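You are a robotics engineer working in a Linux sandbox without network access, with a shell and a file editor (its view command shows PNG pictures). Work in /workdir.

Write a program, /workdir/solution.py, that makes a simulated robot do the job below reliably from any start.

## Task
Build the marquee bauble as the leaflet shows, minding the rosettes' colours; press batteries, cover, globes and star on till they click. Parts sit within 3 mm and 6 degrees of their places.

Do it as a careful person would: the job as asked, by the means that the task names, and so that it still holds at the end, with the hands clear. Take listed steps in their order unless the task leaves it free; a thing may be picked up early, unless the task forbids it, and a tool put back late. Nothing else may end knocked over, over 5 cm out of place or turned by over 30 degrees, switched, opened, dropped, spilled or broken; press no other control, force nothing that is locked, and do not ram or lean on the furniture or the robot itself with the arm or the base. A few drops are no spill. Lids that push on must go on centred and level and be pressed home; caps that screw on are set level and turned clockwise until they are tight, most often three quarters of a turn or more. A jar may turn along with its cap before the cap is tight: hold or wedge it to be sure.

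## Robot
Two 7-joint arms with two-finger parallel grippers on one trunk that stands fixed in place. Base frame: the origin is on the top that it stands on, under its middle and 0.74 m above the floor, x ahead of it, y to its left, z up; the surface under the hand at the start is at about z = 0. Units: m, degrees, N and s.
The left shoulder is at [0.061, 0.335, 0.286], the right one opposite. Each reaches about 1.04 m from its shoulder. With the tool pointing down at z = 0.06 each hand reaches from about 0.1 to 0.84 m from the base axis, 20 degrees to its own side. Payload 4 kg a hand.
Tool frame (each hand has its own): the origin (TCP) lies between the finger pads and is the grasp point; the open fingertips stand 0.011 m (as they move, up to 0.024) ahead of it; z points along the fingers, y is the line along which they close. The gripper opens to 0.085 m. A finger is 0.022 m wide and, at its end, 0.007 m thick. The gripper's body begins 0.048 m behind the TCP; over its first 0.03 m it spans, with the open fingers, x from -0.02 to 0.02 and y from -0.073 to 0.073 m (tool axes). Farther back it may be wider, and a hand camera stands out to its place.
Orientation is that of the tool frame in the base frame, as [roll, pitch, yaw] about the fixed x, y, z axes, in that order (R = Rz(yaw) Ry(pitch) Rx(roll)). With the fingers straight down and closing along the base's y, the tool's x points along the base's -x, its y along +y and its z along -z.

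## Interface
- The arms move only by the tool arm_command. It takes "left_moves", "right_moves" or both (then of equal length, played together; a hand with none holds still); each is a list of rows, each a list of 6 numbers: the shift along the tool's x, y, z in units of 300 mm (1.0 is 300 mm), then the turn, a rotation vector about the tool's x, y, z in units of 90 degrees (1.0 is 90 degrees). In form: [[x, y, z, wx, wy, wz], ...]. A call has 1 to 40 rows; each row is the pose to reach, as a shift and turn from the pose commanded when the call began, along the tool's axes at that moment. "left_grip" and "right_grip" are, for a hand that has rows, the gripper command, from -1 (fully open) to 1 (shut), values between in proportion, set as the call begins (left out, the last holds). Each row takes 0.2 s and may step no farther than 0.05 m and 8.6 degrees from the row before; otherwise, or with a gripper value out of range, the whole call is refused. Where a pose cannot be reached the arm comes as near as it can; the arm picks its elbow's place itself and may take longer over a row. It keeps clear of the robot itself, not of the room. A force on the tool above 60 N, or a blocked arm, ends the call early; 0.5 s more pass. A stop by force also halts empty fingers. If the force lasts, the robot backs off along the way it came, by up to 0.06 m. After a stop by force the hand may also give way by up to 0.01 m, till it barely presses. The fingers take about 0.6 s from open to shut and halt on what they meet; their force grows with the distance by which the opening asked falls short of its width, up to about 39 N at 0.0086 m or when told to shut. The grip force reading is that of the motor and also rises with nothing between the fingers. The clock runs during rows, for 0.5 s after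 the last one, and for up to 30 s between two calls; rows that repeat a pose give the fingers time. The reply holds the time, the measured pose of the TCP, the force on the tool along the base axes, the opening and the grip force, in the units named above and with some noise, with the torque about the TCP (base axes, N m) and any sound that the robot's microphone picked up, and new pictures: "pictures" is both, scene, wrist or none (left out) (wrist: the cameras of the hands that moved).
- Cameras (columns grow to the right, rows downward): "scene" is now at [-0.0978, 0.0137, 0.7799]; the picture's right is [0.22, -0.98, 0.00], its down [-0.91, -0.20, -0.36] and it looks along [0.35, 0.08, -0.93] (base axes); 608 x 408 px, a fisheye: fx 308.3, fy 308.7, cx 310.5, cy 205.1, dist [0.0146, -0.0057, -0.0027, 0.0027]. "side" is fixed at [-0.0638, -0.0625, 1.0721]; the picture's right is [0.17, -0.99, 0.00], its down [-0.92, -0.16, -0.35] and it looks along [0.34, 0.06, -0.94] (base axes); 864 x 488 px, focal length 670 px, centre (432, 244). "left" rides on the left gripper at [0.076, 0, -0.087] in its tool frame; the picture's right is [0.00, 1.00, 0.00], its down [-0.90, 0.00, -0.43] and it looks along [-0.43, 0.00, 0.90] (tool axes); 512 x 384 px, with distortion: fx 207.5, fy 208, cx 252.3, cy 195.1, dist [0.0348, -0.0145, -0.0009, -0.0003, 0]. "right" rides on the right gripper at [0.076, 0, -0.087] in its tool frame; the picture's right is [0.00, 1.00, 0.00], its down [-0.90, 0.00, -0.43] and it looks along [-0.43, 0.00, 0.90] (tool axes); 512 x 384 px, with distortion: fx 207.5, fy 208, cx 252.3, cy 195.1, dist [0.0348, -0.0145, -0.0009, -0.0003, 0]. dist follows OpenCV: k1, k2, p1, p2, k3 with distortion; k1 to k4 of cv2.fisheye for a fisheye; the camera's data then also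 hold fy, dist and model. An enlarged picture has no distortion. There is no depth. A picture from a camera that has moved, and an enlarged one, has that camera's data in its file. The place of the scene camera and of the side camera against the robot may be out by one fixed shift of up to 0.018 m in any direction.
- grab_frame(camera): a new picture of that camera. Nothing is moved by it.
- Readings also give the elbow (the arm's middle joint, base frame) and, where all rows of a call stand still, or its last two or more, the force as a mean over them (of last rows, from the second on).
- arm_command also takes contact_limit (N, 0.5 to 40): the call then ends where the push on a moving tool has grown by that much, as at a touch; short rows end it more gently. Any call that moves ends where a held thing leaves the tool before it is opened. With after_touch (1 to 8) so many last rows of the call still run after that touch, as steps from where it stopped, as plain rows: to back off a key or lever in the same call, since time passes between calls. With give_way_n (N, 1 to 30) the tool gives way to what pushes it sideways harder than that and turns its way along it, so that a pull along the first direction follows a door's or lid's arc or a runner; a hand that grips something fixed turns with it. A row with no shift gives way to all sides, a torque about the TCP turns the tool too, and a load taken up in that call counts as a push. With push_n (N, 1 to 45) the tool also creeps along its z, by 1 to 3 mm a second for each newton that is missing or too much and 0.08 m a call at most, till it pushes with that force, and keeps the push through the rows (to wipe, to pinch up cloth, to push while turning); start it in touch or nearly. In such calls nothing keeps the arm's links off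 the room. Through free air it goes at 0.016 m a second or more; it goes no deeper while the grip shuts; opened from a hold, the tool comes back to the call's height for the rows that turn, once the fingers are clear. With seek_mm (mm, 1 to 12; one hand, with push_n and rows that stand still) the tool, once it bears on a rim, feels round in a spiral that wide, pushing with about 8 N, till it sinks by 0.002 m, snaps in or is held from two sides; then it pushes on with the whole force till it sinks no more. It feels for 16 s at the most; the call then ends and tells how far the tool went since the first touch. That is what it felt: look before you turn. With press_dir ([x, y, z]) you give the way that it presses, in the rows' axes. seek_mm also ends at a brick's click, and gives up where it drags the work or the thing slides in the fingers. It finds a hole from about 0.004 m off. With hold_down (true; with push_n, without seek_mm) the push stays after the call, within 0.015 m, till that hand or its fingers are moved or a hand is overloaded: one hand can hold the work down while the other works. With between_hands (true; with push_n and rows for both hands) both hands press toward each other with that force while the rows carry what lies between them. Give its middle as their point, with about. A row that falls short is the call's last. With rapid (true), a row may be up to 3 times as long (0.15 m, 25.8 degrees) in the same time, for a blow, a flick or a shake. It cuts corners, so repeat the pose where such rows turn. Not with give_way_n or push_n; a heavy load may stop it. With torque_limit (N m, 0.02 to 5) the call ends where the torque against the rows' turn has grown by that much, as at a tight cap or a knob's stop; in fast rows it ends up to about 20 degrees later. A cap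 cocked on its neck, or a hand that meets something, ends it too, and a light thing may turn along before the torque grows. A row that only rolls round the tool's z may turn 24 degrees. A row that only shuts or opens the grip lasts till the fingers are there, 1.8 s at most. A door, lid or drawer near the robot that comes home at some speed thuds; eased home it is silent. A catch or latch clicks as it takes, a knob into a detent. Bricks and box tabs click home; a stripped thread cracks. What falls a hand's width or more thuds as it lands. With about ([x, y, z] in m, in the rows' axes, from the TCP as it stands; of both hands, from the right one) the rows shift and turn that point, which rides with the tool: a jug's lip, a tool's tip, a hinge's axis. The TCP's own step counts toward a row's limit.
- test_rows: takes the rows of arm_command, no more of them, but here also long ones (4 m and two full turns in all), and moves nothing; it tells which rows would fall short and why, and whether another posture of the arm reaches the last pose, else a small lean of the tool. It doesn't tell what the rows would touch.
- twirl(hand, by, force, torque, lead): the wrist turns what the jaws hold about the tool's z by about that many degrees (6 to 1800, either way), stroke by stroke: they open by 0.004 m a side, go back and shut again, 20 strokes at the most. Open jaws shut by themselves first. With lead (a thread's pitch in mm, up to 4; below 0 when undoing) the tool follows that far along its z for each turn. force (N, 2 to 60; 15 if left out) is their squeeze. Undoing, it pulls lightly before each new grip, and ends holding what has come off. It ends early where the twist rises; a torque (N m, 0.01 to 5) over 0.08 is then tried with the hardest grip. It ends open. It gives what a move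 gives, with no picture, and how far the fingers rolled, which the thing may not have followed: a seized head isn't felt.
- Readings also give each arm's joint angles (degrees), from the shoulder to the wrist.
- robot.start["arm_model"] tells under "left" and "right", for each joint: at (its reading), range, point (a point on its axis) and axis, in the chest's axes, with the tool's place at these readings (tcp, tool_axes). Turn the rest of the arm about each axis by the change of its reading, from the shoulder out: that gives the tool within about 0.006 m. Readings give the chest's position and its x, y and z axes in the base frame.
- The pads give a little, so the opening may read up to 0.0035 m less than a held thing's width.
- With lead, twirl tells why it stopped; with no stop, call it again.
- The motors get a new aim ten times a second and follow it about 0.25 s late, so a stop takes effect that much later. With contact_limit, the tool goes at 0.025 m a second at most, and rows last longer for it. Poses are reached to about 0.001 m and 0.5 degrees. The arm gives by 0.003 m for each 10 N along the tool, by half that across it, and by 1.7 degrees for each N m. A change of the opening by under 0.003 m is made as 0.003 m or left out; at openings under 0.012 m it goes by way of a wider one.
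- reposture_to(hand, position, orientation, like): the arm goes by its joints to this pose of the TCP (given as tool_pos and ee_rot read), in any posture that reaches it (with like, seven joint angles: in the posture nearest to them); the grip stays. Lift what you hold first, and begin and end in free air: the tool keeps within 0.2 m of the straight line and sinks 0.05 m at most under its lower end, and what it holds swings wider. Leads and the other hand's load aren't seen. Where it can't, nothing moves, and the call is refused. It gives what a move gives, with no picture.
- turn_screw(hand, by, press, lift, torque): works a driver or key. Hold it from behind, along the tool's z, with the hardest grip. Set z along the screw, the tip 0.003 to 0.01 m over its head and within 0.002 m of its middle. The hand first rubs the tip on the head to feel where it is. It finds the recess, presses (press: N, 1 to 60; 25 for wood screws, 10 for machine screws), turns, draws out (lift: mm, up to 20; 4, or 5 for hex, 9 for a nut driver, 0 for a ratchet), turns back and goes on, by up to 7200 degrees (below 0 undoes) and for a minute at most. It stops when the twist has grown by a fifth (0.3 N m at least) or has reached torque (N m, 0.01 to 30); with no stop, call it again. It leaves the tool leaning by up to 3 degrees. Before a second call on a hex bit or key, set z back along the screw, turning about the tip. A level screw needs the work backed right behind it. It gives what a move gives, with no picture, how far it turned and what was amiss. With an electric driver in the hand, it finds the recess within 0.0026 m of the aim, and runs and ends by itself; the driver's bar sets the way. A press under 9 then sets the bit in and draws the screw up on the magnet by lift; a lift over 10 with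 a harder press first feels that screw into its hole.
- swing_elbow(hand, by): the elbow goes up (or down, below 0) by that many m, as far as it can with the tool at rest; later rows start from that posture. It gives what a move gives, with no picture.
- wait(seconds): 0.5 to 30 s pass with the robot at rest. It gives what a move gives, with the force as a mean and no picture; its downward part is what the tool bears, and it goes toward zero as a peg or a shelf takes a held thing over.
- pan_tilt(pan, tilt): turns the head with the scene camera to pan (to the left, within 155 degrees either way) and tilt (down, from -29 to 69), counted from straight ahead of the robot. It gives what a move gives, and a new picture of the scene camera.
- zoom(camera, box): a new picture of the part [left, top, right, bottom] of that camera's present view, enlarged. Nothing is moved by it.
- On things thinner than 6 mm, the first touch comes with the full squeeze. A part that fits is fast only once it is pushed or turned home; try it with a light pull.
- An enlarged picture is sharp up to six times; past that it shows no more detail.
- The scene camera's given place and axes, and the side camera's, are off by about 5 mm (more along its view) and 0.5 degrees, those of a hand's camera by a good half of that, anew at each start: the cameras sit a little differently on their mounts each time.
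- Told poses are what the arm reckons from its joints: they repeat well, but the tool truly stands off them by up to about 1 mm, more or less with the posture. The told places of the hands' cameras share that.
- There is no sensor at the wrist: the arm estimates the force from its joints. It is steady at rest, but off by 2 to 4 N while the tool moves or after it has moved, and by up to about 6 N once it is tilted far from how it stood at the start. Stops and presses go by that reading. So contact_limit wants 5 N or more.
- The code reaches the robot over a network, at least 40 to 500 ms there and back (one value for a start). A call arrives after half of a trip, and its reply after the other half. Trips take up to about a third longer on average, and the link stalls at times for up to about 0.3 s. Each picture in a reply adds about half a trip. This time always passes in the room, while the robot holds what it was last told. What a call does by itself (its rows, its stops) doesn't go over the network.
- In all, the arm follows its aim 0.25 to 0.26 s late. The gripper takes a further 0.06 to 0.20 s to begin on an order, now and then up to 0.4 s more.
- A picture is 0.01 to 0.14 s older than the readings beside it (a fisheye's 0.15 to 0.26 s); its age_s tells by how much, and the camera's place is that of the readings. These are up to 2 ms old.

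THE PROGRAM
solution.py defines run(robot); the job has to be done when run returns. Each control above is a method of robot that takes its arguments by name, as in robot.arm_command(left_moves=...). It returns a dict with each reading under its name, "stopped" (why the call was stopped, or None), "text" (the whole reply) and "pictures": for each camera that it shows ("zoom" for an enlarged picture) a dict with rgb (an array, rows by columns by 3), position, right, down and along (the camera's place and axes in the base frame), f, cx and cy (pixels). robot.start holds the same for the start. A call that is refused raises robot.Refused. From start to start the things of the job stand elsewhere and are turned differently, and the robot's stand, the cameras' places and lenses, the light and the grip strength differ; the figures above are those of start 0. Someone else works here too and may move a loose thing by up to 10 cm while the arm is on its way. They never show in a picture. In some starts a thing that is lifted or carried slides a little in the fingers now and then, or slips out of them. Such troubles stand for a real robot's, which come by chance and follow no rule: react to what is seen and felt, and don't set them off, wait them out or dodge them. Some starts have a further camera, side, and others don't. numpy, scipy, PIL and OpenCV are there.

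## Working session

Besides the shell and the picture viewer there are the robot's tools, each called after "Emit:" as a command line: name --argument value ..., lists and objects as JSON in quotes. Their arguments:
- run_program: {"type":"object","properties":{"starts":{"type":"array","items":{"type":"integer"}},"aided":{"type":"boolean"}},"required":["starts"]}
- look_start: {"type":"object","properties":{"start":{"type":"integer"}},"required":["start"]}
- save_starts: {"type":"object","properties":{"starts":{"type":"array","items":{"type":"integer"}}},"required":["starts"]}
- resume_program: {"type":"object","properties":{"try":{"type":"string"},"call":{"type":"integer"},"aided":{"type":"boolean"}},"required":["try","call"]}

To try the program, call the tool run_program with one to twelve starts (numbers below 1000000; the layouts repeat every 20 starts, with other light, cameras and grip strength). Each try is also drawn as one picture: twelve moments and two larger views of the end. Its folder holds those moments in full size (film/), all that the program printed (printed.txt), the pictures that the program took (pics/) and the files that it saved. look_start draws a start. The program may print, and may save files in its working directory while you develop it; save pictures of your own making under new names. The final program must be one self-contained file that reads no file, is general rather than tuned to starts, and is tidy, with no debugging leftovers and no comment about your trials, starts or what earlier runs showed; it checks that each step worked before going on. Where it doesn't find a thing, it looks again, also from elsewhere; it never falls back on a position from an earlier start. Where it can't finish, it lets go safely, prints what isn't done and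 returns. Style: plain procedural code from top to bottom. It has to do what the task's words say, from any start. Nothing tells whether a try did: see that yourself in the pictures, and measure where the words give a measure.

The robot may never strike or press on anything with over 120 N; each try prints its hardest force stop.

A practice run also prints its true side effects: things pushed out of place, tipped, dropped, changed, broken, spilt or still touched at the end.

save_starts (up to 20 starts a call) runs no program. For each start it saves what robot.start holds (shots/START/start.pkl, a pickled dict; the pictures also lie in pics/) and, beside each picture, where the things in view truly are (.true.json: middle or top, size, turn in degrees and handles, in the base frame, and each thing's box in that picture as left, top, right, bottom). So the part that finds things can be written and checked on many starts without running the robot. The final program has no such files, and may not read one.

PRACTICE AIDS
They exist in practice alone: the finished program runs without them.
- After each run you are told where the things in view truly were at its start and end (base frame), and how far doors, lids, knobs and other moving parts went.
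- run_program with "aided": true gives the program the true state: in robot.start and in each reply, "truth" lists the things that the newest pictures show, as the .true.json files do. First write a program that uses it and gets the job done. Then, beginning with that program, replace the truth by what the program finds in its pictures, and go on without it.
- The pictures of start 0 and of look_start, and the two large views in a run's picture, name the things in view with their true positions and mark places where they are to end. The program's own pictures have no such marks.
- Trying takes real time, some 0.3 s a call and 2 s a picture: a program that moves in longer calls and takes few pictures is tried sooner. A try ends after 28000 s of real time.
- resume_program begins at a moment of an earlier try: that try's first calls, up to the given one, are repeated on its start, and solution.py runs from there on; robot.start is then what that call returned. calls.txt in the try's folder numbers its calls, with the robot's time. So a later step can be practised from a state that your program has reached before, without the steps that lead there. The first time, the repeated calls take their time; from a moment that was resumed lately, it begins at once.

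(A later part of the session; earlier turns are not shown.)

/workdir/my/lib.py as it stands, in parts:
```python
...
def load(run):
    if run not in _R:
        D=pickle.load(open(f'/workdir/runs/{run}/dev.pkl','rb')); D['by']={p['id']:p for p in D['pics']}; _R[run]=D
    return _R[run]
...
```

Emit:
run_program --starts '[178,200,201,203,205,208,212,213,214,217,218,219]'

```text
start 178: the program ran to its end; ended at 1454 s after 964 calls; force stops 0; side effects: none; picture: runs/029_start178/film.png
truly, at the start (base frame, m): plaid insert middle [0.474, 0.349, 0.02], turned -14.0 degrees; paper rosette middle [0.477, -0.19, 0.016], turned -90.0 degrees; paper rosette middle [0.402, -0.265, 0.016], turned -90.0 degrees; paper rosette middle [0.477, -0.34, 0.016], turned -90.0 degrees; paper rosette middle [0.402, -0.34, 0.016], turned -90.0 degrees; paper rosette middle [0.477, -0.265, 0.016], turned -90.0 degrees; paper rosette middle [0.402, -0.19, 0.016], turned -90.0 degrees; light globe middle [0.266, -0.448, 0.012], turned -90.0 degrees; light globe middle [0.526, -0.289, 0.019], turned 111.0 degrees; light globe middle [0.403, -0.432, 0.013], turned -131.0 degrees; light globe middle [0.246, -0.316, 0.019], turned 121.0 degrees; light globe middle [0.264, -0.164, 0.019], turned -25.0 degrees; light globe middle [0.329, -0.454, 0.013], turned -60.0 degrees; glitter star middle [0.124, 0.227, 0.007], turned -88.0 degrees; battery middle [0.273, 0.32, 0.013], turned -90.0 degrees; battery middle [0.273, 0.23, 0.013], turned -90.0 degrees
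truly, at the end (base frame, m): plaid insert middle [0.345, -0.02, 0.029], turned -89.0 degrees; paper rosette middle [0.346, -0.08, 0.024], turned -72.0 degrees; paper rosette middle [0.398, -0.049, 0.024], turned -55.0 degrees; paper rosette middle [0.294, -0.052, 0.024], turned -44.0 degrees; paper rosette middle [0.343, 0.039, 0.024], turned -28.0 degrees; paper rosette middle [0.293, 0.008, 0.024], turned -41.0 degrees; paper rosette middle [0.397, 0.011, 0.024], turned -59.0 degrees; light globe middle [0.292, 0.008, 0.043], turned 88.0 degrees; light globe middle [0.293, -0.052, 0.043], turned 160.0 degrees; light globe middle [0.343, 0.039, 0.043], turned -1.0 degrees; light globe middle [0.346, -0.081, 0.043], turned 8.0 degrees; light globe middle [0.396, 0.01, 0.043], turned -96.0 degrees; light globe middle [0.397, -0.05, 0.043], turned 86.0 degrees; glitter star middle [0.348, -0.02, 0.038], turned -89.0 degrees; battery middle [0.459, -0.018, 0.023], turned -89.0 degrees; battery middle [0.484, -0.018, 0.023], turned -88.0 degrees
The bauble is built.

start 200: the program ran to its end; ended at 949 s after 782 calls; force stops 0; side effects: none; picture: runs/029_start200/film.png
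truly, at the start (base frame, m): plaid insert middle [0.44, 0.363, 0.019], turned -140.0 degrees; paper rosette middle [0.477, -0.19, 0.016], turned -90.0 degrees; paper rosette middle [0.402, -0.265, 0.016], turned -90.0 degrees; paper rosette middle [0.477, -0.34, 0.016], turned -90.0 degrees; paper rosette middle [0.402, -0.34, 0.016], turned -90.0 degrees; paper rosette middle [0.477, -0.265, 0.016], turned -90.0 degrees; paper rosette middle [0.402, -0.19, 0.016], turned -90.0 degrees; light globe middle [0.368, -0.142, 0.019], turned 1.0 degrees; light globe middle [0.435, -0.438, 0.013], turned -112.0 degrees; light globe middle [0.252, -0.144, 0.019], turned -176.0 degrees; light globe middle [0.311, -0.408, 0.019], turned 171.0 degrees; light globe middle [0.302, -0.343, 0.019], turned -144.0 degrees; light globe middle [0.316, -0.195, 0.019], turned -78.0 degrees; glitter star middle [0.136, 0.206, 0.007], turned -148.0 degrees; battery middle [0.273, 0.32, 0.013], turned -90.0 degrees; battery middle [0.273, 0.23, 0.013], turned -90.0 degrees
truly, at the end (base frame, m): plaid insert middle [0.352, -0.014, 0.029], turned 90.0 degrees; paper rosette middle [0.352, -0.075, 0.024], turned -75.0 degrees; paper rosette middle [0.404, -0.044, 0.024], turned -60.0 degrees; paper rosette middle [0.3, -0.044, 0.024], turned -44.0 degrees; paper rosette middle [0.352, 0.045, 0.024], turned -58.0 degrees; paper rosette middle [0.3, 0.015, 0.024], turned -41.0 degrees; paper rosette middle [0.404, 0.016, 0.024], turned -76.0 degrees; light globe middle [0.403, -0.045, 0.043], turned -81.0 degrees; light globe middle [0.351, 0.045, 0.043], turned 24.0 degrees; light globe middle [0.299, 0.016, 0.043], turned -68.0 degrees; light globe middle [0.299, -0.044, 0.043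], turned 37.0 degrees; light globe middle [0.351, -0.075, 0.043], turned -36.0 degrees; light globe middle [0.403, 0.015, 0.043], turned -82.0 degrees; glitter star middle [0.35, -0.015, 0.038], turned 126.0 degrees; battery middle [0.465, -0.015, 0.023], turned -90.0 degrees; battery middle [0.491, -0.015, 0.023], turned -90.0 degrees
The bauble is built.

start 201: the program ran to its end; ended at 1068 s after 763 calls; force stops 0; side effects: none; picture: runs/029_start201/film.png
truly, at the start (base frame, m): plaid insert middle [0.473, 0.342, 0.021], turned 92.0 degrees; paper rosette middle [0.477, -0.19, 0.016], turned -90.0 degrees; paper rosette middle [0.402, -0.265, 0.016], turned -90.0 degrees; paper rosette middle [0.477, -0.34, 0.016], turned -90.0 degrees; paper rosette middle [0.402, -0.34, 0.016], turned -90.0 degrees; paper rosette middle [0.477, -0.265, 0.016], turned -90.0 degrees; paper rosette middle [0.402, -0.19, 0.016], turned -90.0 degrees; light globe middle [0.347, -0.279, 0.018], turned -65.0 degrees; light globe middle [0.447, -0.448, 0.013], turned -94.0 degrees; light globe middle [0.31, -0.408, 0.018], turned -166.0 degrees; light globe middle [0.282, -0.187, 0.018], turned -10.0 degrees; light globe middle [0.344, -0.355, 0.018], turned -39.0 degrees; light globe middle [0.25, -0.228, 0.018], turned 99.0 degrees; glitter star middle [0.125, 0.093, 0.007], turned -122.0 degrees; battery middle [0.273, 0.32, 0.013], turned -90.0 degrees; battery middle [0.273, 0.23, 0.013], turned -90.0 degrees
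truly, at the end (base frame, m): plaid insert middle [0.349, -0.02, 0.029], turned 91.0 degrees; paper rosette middle [0.351, -0.08, 0.024], turned -72.0 degrees; paper rosette middle [0.402, -0.048, 0.024], turned -70.0 degrees; paper rosette middle [0.298, -0.05, 0.024], turned -46.0 degrees; paper rosette middle [0.348, 0.04, 0.024], turned -43.0 degrees; paper rosette middle [0.297, 0.009, 0.024], turned -45.0 degrees; paper rosette middle [0.401, 0.012, 0.024], turned -71.0 degrees; light globe middle [0.402, 0.012, 0.043], turned 30.0 degrees; light globe middle [0.349, 0.04, 0.043], turned 30.0 degrees; light globe middle [0.352, -0.079, 0.043], turned -68.0 degrees; light globe middle [0.299, -0.051, 0.043], turned -22.0 degrees; light globe middle [0.403, -0.048, 0.043], turned -21.0 degrees; light globe middle [0.298, 0.009, 0.043], turned -52.0 degrees; glitter star middle [0.35, -0.018, 0.038], turned -17.0 degrees; battery middle [0.465, -0.017, 0.023], turned -89.0 degrees; battery middle [0.49, -0.017, 0.023], turned -89.0 degrees
The bauble is built.

start 203: the program ran to its end; ended at 1176 s after 774 calls; force stops 0; side effects: none; picture: runs/029_start203/film.png
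truly, at the start (base frame, m): plaid insert middle [0.417, 0.275, 0.024], turned -90.0 degrees; paper rosette middle [0.477, -0.19, 0.016], turned -90.0 degrees; paper rosette middle [0.402, -0.265, 0.016], turned -90.0 degrees; paper rosette middle [0.477, -0.34, 0.016], turned -90.0 degrees; paper rosette middle [0.402, -0.34, 0.016], turned -90.0 degrees; paper rosette middle [0.477, -0.265, 0.016], turned -90.0 degrees; paper rosette middle [0.402, -0.19, 0.016], turned -90.0 degrees; light globe middle [0.29, -0.365, 0.018], turned 161.0 degrees; light globe middle [0.479, -0.439, 0.012], turned -102.0 degrees; light globe middle [0.293, -0.273, 0.018], turned -57.0 degrees; light globe middle [0.345, -0.143, 0.018], turned -169.0 degrees; light globe middle [0.395, -0.405, 0.018], turned -151.0 degrees; light globe middle [0.292, -0.433, 0.012], turned -84.0 degrees; glitter star middle [0.143, 0.018, 0.007], turned 158.0 degrees; battery middle [0.273, 0.32, 0.013], turned -90.0 degrees; battery middle [0.273, 0.23, 0.013], turned -90.0 degrees
truly, at the end (base frame, m): plaid insert middle [0.348, -0.016, 0.029], turned -91.0 degrees; paper rosette middle [0.346, -0.076, 0.024], turned -72.0 degrees; paper rosette middle [0.297, 0.015, 0.024], turned -50.0 degrees; paper rosette middle [0.296, -0.044, 0.024], turned -44.0 degrees; paper rosette middle [0.35, 0.043, 0.024], turned -43.0 degrees; paper rosette middle [0.399, -0.047, 0.024], turned -64.0 degrees; paper rosette middle [0.401, 0.013, 0.024], turned -75.0 degrees; light globe middle [0.347, -0.077, 0.043], turned -84.0 degrees; light globe middle [0.297, 0.015, 0.043], turned -128.0 degrees; light globe middle [0.4, -0.048, 0.043], turned -37.0 degrees; light globe middle [0.401, 0.012, 0.043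], turned -82.0 degrees; light globe middle [0.296, -0.045, 0.043], turned -69.0 degrees; light globe middle [0.35, 0.043, 0.043], turned -38.0 degrees; glitter star middle [0.351, -0.016, 0.038], turned -91.0 degrees; battery middle [0.463, -0.02, 0.023], turned -92.0 degrees; battery middle [0.488, -0.02, 0.023], turned -92.0 degrees
The bauble is built.

start 205: the program ran to its end; ended at 997 s after 864 calls; force stops 0; side effects: none; picture: runs/029_start205/film.png
truly, at the start (base frame, m): plaid insert middle [0.442, 0.269, 0.018], turned 60.0 degrees; paper rosette middle [0.477, -0.29, 0.016], turned -90.0 degrees; paper rosette middle [0.402, -0.365, 0.016], turned -90.0 degrees; paper rosette middle [0.477, -0.44, 0.016], turned -90.0 degrees; paper rosette middle [0.402, -0.44, 0.016], turned -90.0 degrees; paper rosette middle [0.477, -0.365, 0.016], turned -90.0 degrees; paper rosette middle [0.402, -0.29, 0.016], turned -90.0 degrees; light globe middle [0.542, -0.418, 0.012], turned 18.0 degrees; light globe middle [0.566, -0.506, 0.012], turned -50.0 degrees; light globe middle [0.249, -0.251, 0.018], turned -161.0 degrees; light globe middle [0.311, -0.354, 0.019], turned -1.0 degrees; light globe middle [0.22, -0.39, 0.012], turned 158.0 degrees; light globe middle [0.314, -0.255, 0.018], turned -49.0 degrees; glitter star middle [0.196, -0.036, 0.007], turned 136.0 degrees; battery middle [0.273, 0.22, 0.013], turned -90.0 degrees; battery middle [0.273, 0.13, 0.013], turned -90.0 degrees
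truly, at the end (base frame, m): plaid insert middle [0.351, -0.114, 0.029], turned 89.0 degrees; paper rosette middle [0.351, -0.056, 0.024], turned -58.0 degrees; paper rosette middle [0.402, -0.146, 0.024], turned -63.0 degrees; paper rosette middle [0.299, -0.145, 0.024], turned -31.0 degrees; paper rosette middle [0.35, -0.174, 0.024], turned -47.0 degrees; paper rosette middle [0.299, -0.084, 0.024], turned -41.0 degrees; paper rosette middle [0.404, -0.086, 0.024], turned -59.0 degrees; light globe middle [0.352, -0.055, 0.043], turned -114.0 degrees; light globe middle [0.299, -0.084, 0.043], turned -9.0 degrees; light globe middle [0.349, -0.175, 0.043], turned -39.0 degrees; light globe middle [0.403, -0.086, 0.043], turned 111.0 degrees; light globe middle [0.298, -0.144, 0.043], turned -76.0 degrees; light globe middle [0.402, -0.146, 0.043], turned -53.0 degrees; glitter star middle [0.351, -0.116, 0.038], turned -163.0 degrees; battery middle [0.49, -0.118, 0.023], turned -92.0 degrees; battery middle [0.465, -0.117, 0.023], turned -92.0 degrees
The bauble is built.

start 208: the program ran to its end; ended at 1116 s after 772 calls; force stops 0; side effects: none; picture: runs/029_start208/film.png
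truly, at the start (base frame, m): plaid insert middle [0.446, 0.354, 0.019], turned 67.0 degrees; paper rosette middle [0.477, -0.19, 0.016], turned -90.0 degrees; paper rosette middle [0.402, -0.265, 0.016], turned -90.0 degrees; paper rosette middle [0.477, -0.34, 0.016], turned -90.0 degrees; paper rosette middle [0.402, -0.34, 0.016], turned -90.0 degrees; paper rosette middle [0.477, -0.265, 0.016], turned -90.0 degrees; paper rosette middle [0.402, -0.19, 0.016], turned -90.0 degrees; light globe middle [0.315, -0.16, 0.018], turned 115.0 degrees; light globe middle [0.388, -0.411, 0.018], turned -98.0 degrees; light globe middle [0.353, -0.269, 0.018], turned -59.0 degrees; light globe middle [0.259, -0.16, 0.018], turned 123.0 degrees; light globe middle [0.541, -0.398, 0.012], turned -16.0 degrees; light globe middle [0.246, -0.369, 0.018], turned -141.0 degrees; glitter star middle [0.183, 0.098, 0.007], turned -112.0 degrees; battery middle [0.273, 0.32, 0.013], turned -90.0 degrees; battery middle [0.273, 0.23, 0.013], turned -90.0 degrees
truly, at the end (base frame, m): plaid insert middle [0.349, -0.013, 0.029], turned 91.0 degrees; paper rosette middle [0.35, -0.073, 0.024], turned -60.0 degrees; paper rosette middle [0.297, 0.017, 0.024], turned -57.0 degrees; paper rosette middle [0.297, -0.045, 0.024], turned -41.0 degrees; paper rosette middle [0.348, 0.046, 0.024], turned -48.0 degrees; paper rosette middle [0.402, -0.042, 0.024], turned -59.0 degrees; paper rosette middle [0.401, 0.017, 0.024], turned -73.0 degrees; light globe middle [0.35, -0.073, 0.043], turned -112.0 degrees; light globe middle [0.297, 0.016, 0.043], turned -39.0 degrees; light globe middle [0.401, 0.018, 0.043], turned 23.0 degrees; light globe middle [0.401, -0.042, 0.043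], turned 82.0 degrees; light globe middle [0.348, 0.047, 0.043], turned 27.0 degrees; light globe middle [0.298, -0.044, 0.043], turned -27.0 degrees; glitter star middle [0.349, -0.011, 0.038], turned -18.0 degrees; battery middle [0.463, -0.012, 0.023], turned -90.0 degrees; battery middle [0.489, -0.011, 0.023], turned -90.0 degrees
The bauble is built.

start 212: the program ran to its end; ended at 1031 s after 842 calls; force stops 0; side effects: none; picture: runs/029_start212/film.png
truly, at the start (base frame, m): plaid insert middle [0.456, 0.325, 0.022], turned 89.0 degrees; paper rosette middle [0.477, -0.19, 0.016], turned -90.0 degrees; paper rosette middle [0.402, -0.265, 0.016], turned -90.0 degrees; paper rosette middle [0.477, -0.34, 0.016], turned -90.0 degrees; paper rosette middle [0.402, -0.34, 0.016], turned -90.0 degrees; paper rosette middle [0.477, -0.265, 0.016], turned -90.0 degrees; paper rosette middle [0.402, -0.19, 0.016], turned -90.0 degrees; light globe middle [0.349, -0.142, 0.019], turned -175.0 degrees; light globe middle [0.291, -0.157, 0.019], turned 120.0 degrees; light globe middle [0.374, -0.396, 0.019], turned -108.0 degrees; light globe middle [0.239, -0.227, 0.019], turned -106.0 degrees; light globe middle [0.548, -0.33, 0.012], turned -81.0 degrees; light globe middle [0.224, -0.361, 0.014], turned 149.0 degrees; glitter star middle [0.14, 0.032, 0.007], turned -130.0 degrees; battery middle [0.273, 0.32, 0.013], turned -90.0 degrees; battery middle [0.273, 0.23, 0.013], turned -90.0 degrees
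truly, at the end (base frame, m): plaid insert middle [0.354, -0.012, 0.029], turned 88.0 degrees; paper rosette middle [0.352, -0.073, 0.024], turned -75.0 degrees; paper rosette middle [0.406, -0.044, 0.024], turned -65.0 degrees; paper rosette middle [0.301, -0.041, 0.024], turned -47.0 degrees; paper rosette middle [0.356, 0.047, 0.024], turned -33.0 degrees; paper rosette middle [0.303, 0.019, 0.024], turned -45.0 degrees; paper rosette middle [0.406, 0.016, 0.024], turned -54.0 degrees; light globe middle [0.407, 0.015, 0.043], turned -39.0 degrees; light globe middle [0.405, -0.045, 0.043], turned 172.0 degrees; light globe middle [0.303, 0.018, 0.043], turned -22.0 degrees; light globe middle [0.301, -0.042, 0.043], turned 156.0 degrees; light globe middle [0.356, 0.047, 0.043], turned -48.0 degrees; light globe middle [0.352, -0.073, 0.043], turned 169.0 degrees; glitter star middle [0.355, -0.014, 0.038], turned -163.0 degrees; battery middle [0.468, -0.017, 0.023], turned -92.0 degrees; battery middle [0.494, -0.017, 0.023], turned -92.0 degrees
The bauble is built.

start 213: the program ran to its end; ended at 1171 s after 842 calls; force stops 0; side effects: none; picture: runs/029_start213/film.png
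truly, at the start (base frame, m): plaid insert middle [0.388, 0.393, 0.017], turned 179.0 degrees; paper rosette middle [0.477, -0.19, 0.016], turned -90.0 degrees; paper rosette middle [0.402, -0.265, 0.016], turned -90.0 degrees; paper rosette middle [0.477, -0.34, 0.016], turned -90.0 degrees; paper rosette middle [0.402, -0.34, 0.016], turned -90.0 degrees; paper rosette middle [0.477, -0.265, 0.016], turned -90.0 degrees; paper rosette middle [0.402, -0.19, 0.016], turned -90.0 degrees; light globe middle [0.322, -0.143, 0.019], turned 126.0 degrees; light globe middle [0.312, -0.327, 0.019], turned -155.0 degrees; light globe middle [0.51, -0.439, 0.012], turned -62.0 degrees; light globe middle [0.29, -0.389, 0.019], turned 130.0 degrees; light globe middle [0.24, -0.375, 0.019], turned 3.0 degrees; light globe middle [0.258, -0.151, 0.019], turned 163.0 degrees; glitter star middle [0.355, 0.131, 0.013], turned 177.0 degrees; battery middle [0.273, 0.32, 0.013], turned -90.0 degrees; battery middle [0.273, 0.23, 0.013], turned -90.0 degrees
truly, at the end (base frame, m): plaid insert middle [0.349, -0.017, 0.029], turned 90.0 degrees; paper rosette middle [0.35, -0.077, 0.024], turned -69.0 degrees; paper rosette middle [0.297, 0.013, 0.024], turned -48.0 degrees; paper rosette middle [0.297, -0.047, 0.024], turned -46.0 degrees; paper rosette middle [0.348, 0.043, 0.024], turned -31.0 degrees; paper rosette middle [0.402, -0.046, 0.024], turned -61.0 degrees; paper rosette middle [0.4, 0.014, 0.024], turned -66.0 degrees; light globe middle [0.401, -0.047, 0.043], turned -19.0 degrees; light globe middle [0.349, -0.078, 0.043], turned -22.0 degrees; light globe middle [0.348, 0.042, 0.043], turned 27.0 degrees; light globe middle [0.297, -0.048, 0.043], turned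 -21.0 degrees; light globe middle [0.296, 0.012, 0.043], turned -51.0 degrees; light globe middle [0.4, 0.013, 0.043], turned -66.0 degrees; glitter star middle [0.35, -0.019, 0.038], turned -161.0 degrees; battery middle [0.463, -0.017, 0.023], turned -89.0 degrees; battery middle [0.488, -0.016, 0.023], turned -90.0 degrees
The bauble is built.

start 214: the program ran to its end; ended at 933 s after 793 calls; force stops 0; side effects: none; picture: runs/029_start214/film.png
truly, at the start (base frame, m): plaid insert middle [0.445, 0.328, 0.022], turned -87.0 degrees; paper rosette middle [0.477, -0.19, 0.016], turned -90.0 degrees; paper rosette middle [0.402, -0.265, 0.016], turned -90.0 degrees; paper rosette middle [0.477, -0.34, 0.016], turned -90.0 degrees; paper rosette middle [0.402, -0.34, 0.016], turned -90.0 degrees; paper rosette middle [0.477, -0.265, 0.016], turned -90.0 degrees; paper rosette middle [0.402, -0.19, 0.016], turned -90.0 degrees; light globe middle [0.325, -0.267, 0.018], turned -144.0 degrees; light globe middle [0.257, -0.134, 0.018], turned 61.0 degrees; light globe middle [0.246, -0.399, 0.019], turned 156.0 degrees; light globe middle [0.223, -0.292, 0.012], turned 170.0 degrees; light globe middle [0.303, -0.409, 0.018], turned -74.0 degrees; light globe middle [0.223, -0.211, 0.012], turned 156.0 degrees; glitter star middle [0.158, 0.034, 0.007], turned -117.0 degrees; battery middle [0.273, 0.32, 0.013], turned -90.0 degrees; battery middle [0.273, 0.23, 0.013], turned -90.0 degrees
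truly, at the end (base frame, m): plaid insert middle [0.349, -0.016, 0.029], turned -88.0 degrees; paper rosette middle [0.352, -0.077, 0.024], turned -71.0 degrees; paper rosette middle [0.403, -0.046, 0.024], turned -58.0 degrees; paper rosette middle [0.299, -0.049, 0.024], turned -40.0 degrees; paper rosette middle [0.348, 0.042, 0.024], turned -42.0 degrees; paper rosette middle [0.297, 0.011, 0.024], turned -40.0 degrees; paper rosette middle [0.402, 0.015, 0.024], turned -71.0 degrees; light globe middle [0.402, -0.045, 0.043], turned -38.0 degrees; light globe middle [0.401, 0.015, 0.043], turned 69.0 degrees; light globe middle [0.297, 0.012, 0.043], turned -49.0 degrees; light globe middle [0.298, -0.048, 0.043], turned -20.0 degrees; light globe middle [0.348, 0.043, 0.043], turned -65.0 degrees; light globe middle [0.351, -0.077, 0.043], turned -106.0 degrees; glitter star middle [0.35, -0.014, 0.038], turned -17.0 degrees; battery middle [0.464, -0.014, 0.023], turned -89.0 degrees; battery middle [0.489, -0.013, 0.023], turned -89.0 degrees
The bauble is built.

start 217: the program ran to its end; ended at 928 s after 773 calls; force stops 0; side effects: none; picture: runs/029_start217/film.png
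truly, at the start (base frame, m): plaid insert middle [0.464, 0.336, 0.021], turned 177.0 degrees; paper rosette middle [0.477, -0.19, 0.016], turned -90.0 degrees; paper rosette middle [0.402, -0.265, 0.016], turned -90.0 degrees; paper rosette middle [0.477, -0.34, 0.016], turned -90.0 degrees; paper rosette middle [0.402, -0.34, 0.016], turned -90.0 degrees; paper rosette middle [0.477, -0.265, 0.016], turned -90.0 degrees; paper rosette middle [0.402, -0.19, 0.016], turned -90.0 degrees; light globe middle [0.219, -0.259, 0.012], turned 161.0 degrees; light globe middle [0.267, -0.401, 0.018], turned -34.0 degrees; light globe middle [0.541, -0.333, 0.013], turned -31.0 degrees; light globe middle [0.333, -0.391, 0.018], turned 6.0 degrees; light globe middle [0.428, -0.399, 0.018], turned -43.0 degrees; light globe middle [0.346, -0.235, 0.019], turned -15.0 degrees; glitter star middle [0.09, 0.088, 0.007], turned 165.0 degrees; battery middle [0.273, 0.32, 0.013], turned -90.0 degrees; battery middle [0.273, 0.23, 0.013], turned -90.0 degrees
truly, at the end (base frame, m): plaid insert middle [0.351, -0.017, 0.029], turned 91.0 degrees; paper rosette middle [0.352, -0.075, 0.024], turned -61.0 degrees; paper rosette middle [0.403, -0.045, 0.024], turned -56.0 degrees; paper rosette middle [0.299, -0.047, 0.024], turned -44.0 degrees; paper rosette middle [0.35, 0.044, 0.024], turned -32.0 degrees; paper rosette middle [0.299, 0.013, 0.024], turned -47.0 degrees; paper rosette middle [0.403, 0.014, 0.024], turned -61.0 degrees; light globe middle [0.404, -0.045, 0.043], turned -71.0 degrees; light globe middle [0.3, -0.046, 0.043], turned -24.0 degrees; light globe middle [0.351, 0.044, 0.043], turned -30.0 degrees; light globe middle [0.352, -0.076, 0.043],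 turned -37.0 degrees; light globe middle [0.299, 0.014, 0.043], turned 143.0 degrees; light globe middle [0.403, 0.015, 0.043], turned -22.0 degrees; glitter star middle [0.353, -0.017, 0.038], turned -90.0 degrees; battery middle [0.466, -0.014, 0.023], turned -90.0 degrees; battery middle [0.491, -0.014, 0.023], turned -90.0 degrees
The bauble is built.

start 218: the program ran to its end; ended at 884 s after 809 calls; force stops 0; side effects: none; picture: runs/029_start218/film.png
truly, at the start (base frame, m): plaid insert middle [0.474, 0.349, 0.02], turned -14.0 degrees; paper rosette middle [0.477, -0.19, 0.016], turned -90.0 degrees; paper rosette middle [0.402, -0.265, 0.016], turned -90.0 degrees; paper rosette middle [0.477, -0.34, 0.016], turned -90.0 degrees; paper rosette middle [0.402, -0.34, 0.016], turned -90.0 degrees; paper rosette middle [0.477, -0.265, 0.016], turned -90.0 degrees; paper rosette middle [0.402, -0.19, 0.016], turned -90.0 degrees; light globe middle [0.266, -0.448, 0.012], turned -90.0 degrees; light globe middle [0.526, -0.289, 0.019], turned 111.0 degrees; light globe middle [0.403, -0.432, 0.013], turned -131.0 degrees; light globe middle [0.246, -0.316, 0.019], turned 121.0 degrees; light globe middle [0.264, -0.164, 0.019], turned -25.0 degrees; light globe middle [0.329, -0.454, 0.013], turned -60.0 degrees; glitter star middle [0.124, 0.227, 0.007], turned -88.0 degrees; battery middle [0.273, 0.32, 0.013], turned -90.0 degrees; battery middle [0.273, 0.23, 0.013], turned -90.0 degrees
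truly, at the end (base frame, m): plaid insert middle [0.346, -0.022, 0.029], turned -88.0 degrees; paper rosette middle [0.347, -0.081, 0.024], turned -71.0 degrees; paper rosette middle [0.399, -0.051, 0.024], turned -54.0 degrees; paper rosette middle [0.295, -0.053, 0.024], turned -43.0 degrees; paper rosette middle [0.344, 0.038, 0.024], turned -29.0 degrees; paper rosette middle [0.293, 0.006, 0.024], turned -41.0 degrees; paper rosette middle [0.397, 0.01, 0.024], turned -72.0 degrees; light globe middle [0.293, 0.006, 0.043], turned 96.0 degrees; light globe middle [0.344, 0.038, 0.043], turned -21.0 degrees; light globe middle [0.295, -0.054, 0.043], turned -19.0 degrees; light globe middle [0.399, -0.051, 0.043], turned 7.0 degrees; light globe middle [0.397, 0.009, 0.043], turned -96.0 degrees; light globe middle [0.348, -0.082, 0.043], turned 86.0 degrees; glitter star middle [0.347, -0.025, 0.038], turned -161.0 degrees; battery middle [0.46, -0.019, 0.023], turned -89.0 degrees; battery middle [0.485, -0.018, 0.023], turned -89.0 degrees
The bauble is built.

start 219: the program ran to its end; ended at 1175 s after 826 calls; force stops 0; side effects: none; picture: runs/029_start219/film.png
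truly, at the start (base frame, m): plaid insert middle [0.444, 0.371, 0.018], turned -84.0 degrees; paper rosette middle [0.477, -0.19, 0.016], turned -90.0 degrees; paper rosette middle [0.402, -0.265, 0.016], turned -90.0 degrees; paper rosette middle [0.477, -0.34, 0.016], turned -90.0 degrees; paper rosette middle [0.402, -0.34, 0.016], turned -90.0 degrees; paper rosette middle [0.477, -0.265, 0.016], turned -90.0 degrees; paper rosette middle [0.402, -0.19, 0.016], turned -90.0 degrees; light globe middle [0.302, -0.15, 0.019], turned -166.0 degrees; light globe middle [0.298, -0.284, 0.019], turned 176.0 degrees; light globe middle [0.52, -0.394, 0.019], turned -141.0 degrees; light globe middle [0.251, -0.255, 0.019], turned -25.0 degrees; light globe middle [0.438, -0.405, 0.019], turned 109.0 degrees; light globe middle [0.281, -0.457, 0.012], turned -84.0 degrees; glitter star middle [0.252, 0.131, 0.013], turned -113.0 degrees; battery middle [0.273, 0.32, 0.013], turned -90.0 degrees; battery middle [0.273, 0.23, 0.013], turned -90.0 degrees
truly, at the end (base frame, m): plaid insert middle [0.352, -0.016, 0.029], turned -90.0 degrees; paper rosette middle [0.352, -0.076, 0.024], turned -73.0 degrees; paper rosette middle [0.3, 0.014, 0.024], turned -48.0 degrees; paper rosette middle [0.3, -0.045, 0.024], turned -42.0 degrees; paper rosette middle [0.352, 0.044, 0.024], turned -43.0 degrees; paper rosette middle [0.404, -0.046, 0.024], turned -61.0 degrees; paper rosette middle [0.404, 0.013, 0.024], turned -60.0 degrees; light globe middle [0.352, -0.077, 0.043], turned -23.0 degrees; light globe middle [0.404, -0.047, 0.043], turned -20.0 degrees; light globe middle [0.352, 0.043, 0.043], turned -23.0 degrees; light globe middle [0.404, 0.013, 0.043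], turned 23.0 degrees; light globe middle [0.3, -0.046, 0.043], turned -22.0 degrees; light globe middle [0.3, 0.014, 0.043], turned 127.0 degrees; glitter star middle [0.353, -0.013, 0.038], turned -16.0 degrees; battery middle [0.466, -0.018, 0.023], turned -91.0 degrees; battery middle [0.492, -0.018, 0.023], turned -90.0 degrees
The bauble is built.
```

```bash
cd /workdir; md5sum solution.py final_b.py; python3 - <<'E'
import glob,cv2,numpy as np,os,json
ims=[]
for r in sorted(glob.glob('runs/029_*')):
    f=sorted(glob.glob(r+'/film/*.png'))[-1]; im=cv2.imread(f); h=cv2.cvtColor(im,cv2.COLOR_BGR2HSV)
    red=((h[...,0]<6)|(h[...,0]>172))&(h[...,1]>140)&(h[...,2]>60); red[:150]=0; red[260:]=0; red[:,:230]=0; red[:,420:]=0
    ys,xs=np.nonzero(red); x,y=int((np.percentile(xs,2)+np.percentile(xs,98))/2),int((np.percentile(ys,2)+np.percentile(ys,98))/2)
    c=cv2.resize(im[y-62:y+42,x-52:x+52],None,fx=3,fy=3,interpolation=cv2.INTER_CUBIC); cv2.putText(c,r[-3:],(3,16),0,.6,(0,0,255),2); ims.append(c)
cv2.imwrite('my/t1.png',np.vstack([np.hstack(ims[i:i+4]) for i in (0,4,8)]))
E
cat runs/029_*/printed.txt | sort | uniq -c; grep -h -v -E "^[0-9]+ [0-9.]+ s [a-z_]+$" runs/029_*/calls.txt | sort | uniq -c | head
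```

```text
c1b684ec8d64751f47108e9b9c9435bf  solution.py
c1b684ec8d64751f47108e9b9c9435bf  final_b.py
     12 The bauble is built.
```

View /workdir/my/t1.png

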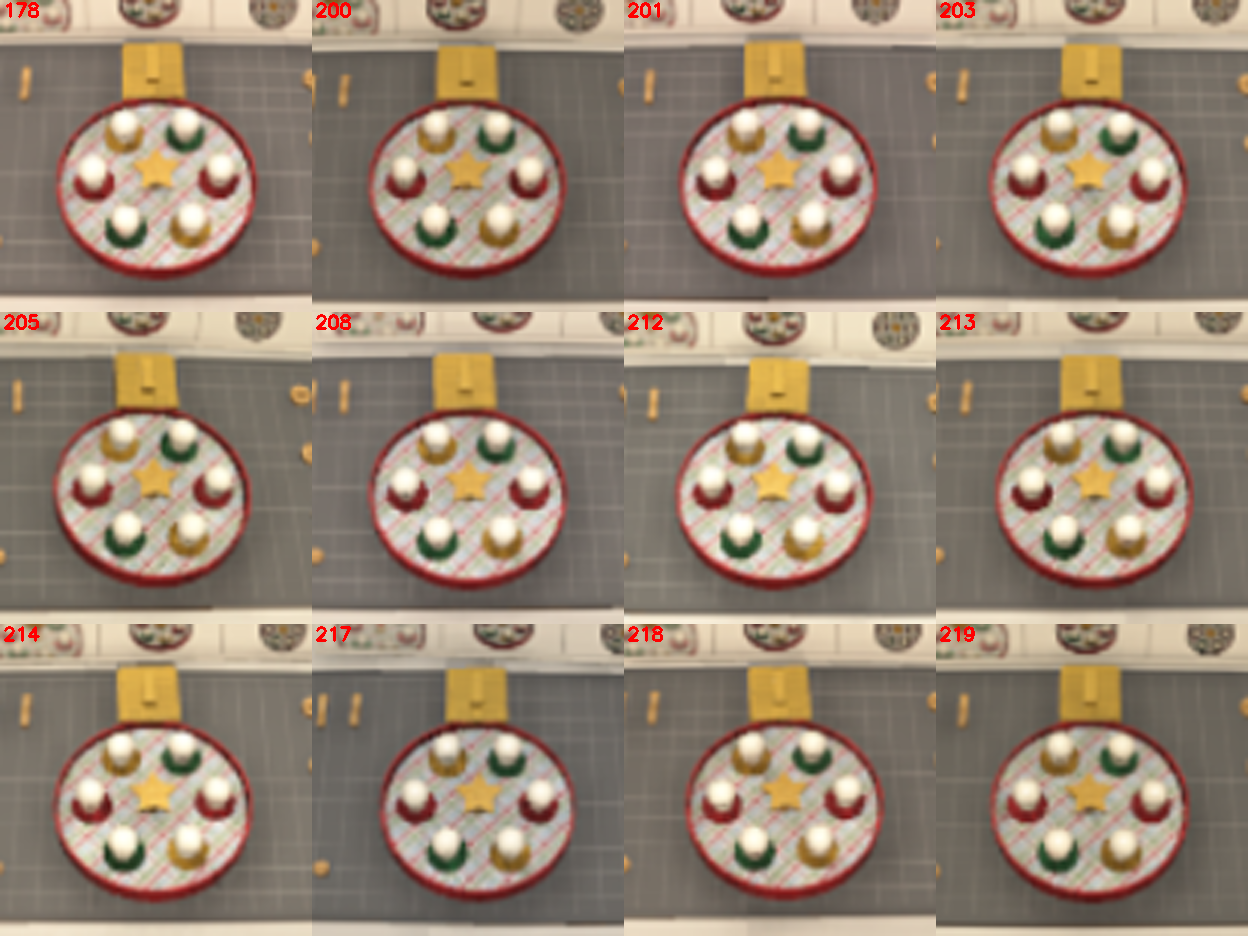

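```bash
cd /workdir; python3 - <<'E'
import glob,os,json,cv2,numpy as np
def num(s): return int(os.path.basename(s).split('_')[0])
for r in sorted(glob.glob('runs/029_*')):
    js=sorted(glob.glob(r+'/pics/*_zoom.json'),key=num); out=[]; n=0; first=None
    for j in js:
        if json.load(open(j))['position'][2]>0.6:
            if n: out.append(f'{n}@{first}')
            n=0
        else:
            if n==0: first=num(j)
            n+=1
    out.append(f'{n}@{first}'); print(r[-3:],' '.join(out))
E
```

```text
178 8@10 10@39 4@137 1@179 5@187 41@221 33@502 6@841 9@904 6@990
200 8@10 11@38 4@134 6@177 30@216 40@397 8@792
201 8@11 10@40 4@136 6@181 30@219 37@402 5@791
203 8@10 11@39 4@138 6@181 30@219 30@431 6@741 5@803
205 8@11 10@39 4@133 1@178 5@186 30@221 29@403 6@702 8@771 6@880
208 8@11 11@40 4@138 6@181 30@220 30@402 7@714 5@800
212 8@11 11@39 4@136 6@179 32@217 32@436 6@749 18@815
213 8@11 10@40 4@133 6@177 45@215 31@469 6@795 6@861
214 8@10 10@39 4@130 6@173 30@211 38@393 6@806
217 8@9 10@37 4@128 6@171 30@209 30@392 8@698 6@789
218 8@11 10@39 6@130 1@184 5@192 30@227 37@409 6@819
219 8@10 11@39 12@139 6@222 30@260 27@473 6@717 6@784 6@849
```

```bash
cd /workdir; python3 - <<'E'
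import glob,os,json,cv2,numpy as np
def num(s): return int(os.path.basename(s).split('_')[0])
ims=[]
for r,a,b in (('178',221,500),('213',215,468),('212',815,999),('219',139,221)):
    for j in sorted(glob.glob(f'runs/029_start{r}/pics/*_zoom.png'),key=num):
        if a<=num(j)<=b and json.load(open(j[:-3]+'json'))['position'][2]<0.6:
            c=cv2.resize(cv2.imread(j),(108,81),interpolation=cv2.INTER_AREA); cv2.putText(c,f'{r}:{num(j)}',(1,10),0,.36,(255,255,0),1); ims.append(c)
    while len(ims)%12: ims.append(ims[0]*0)
cv2.imwrite('my/t1.png',np.vstack([np.hstack(ims[i:i+12]) for i in range(0,len(ims),12)]))
E
```

```text
(no output)
```

View /workdir/my/t1.png

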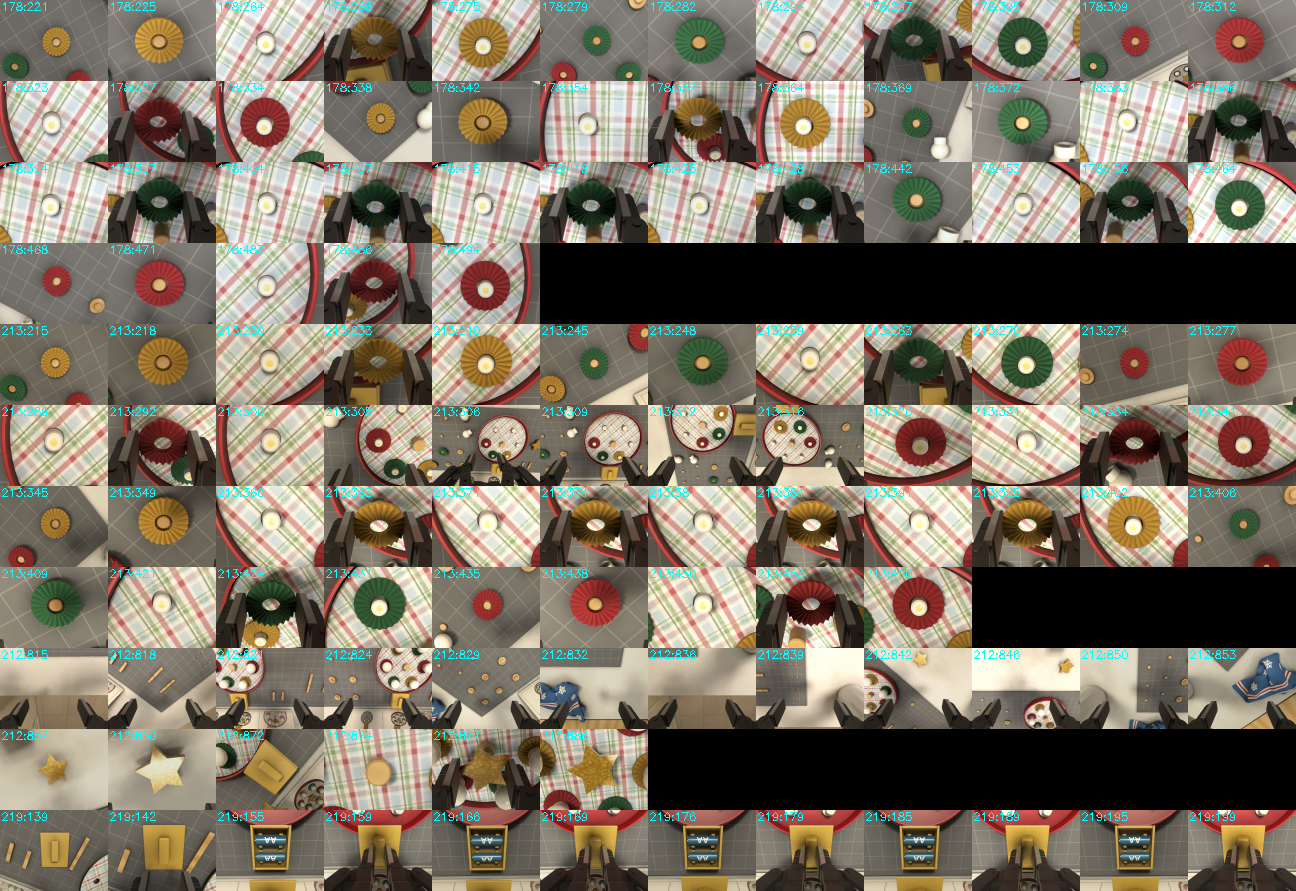

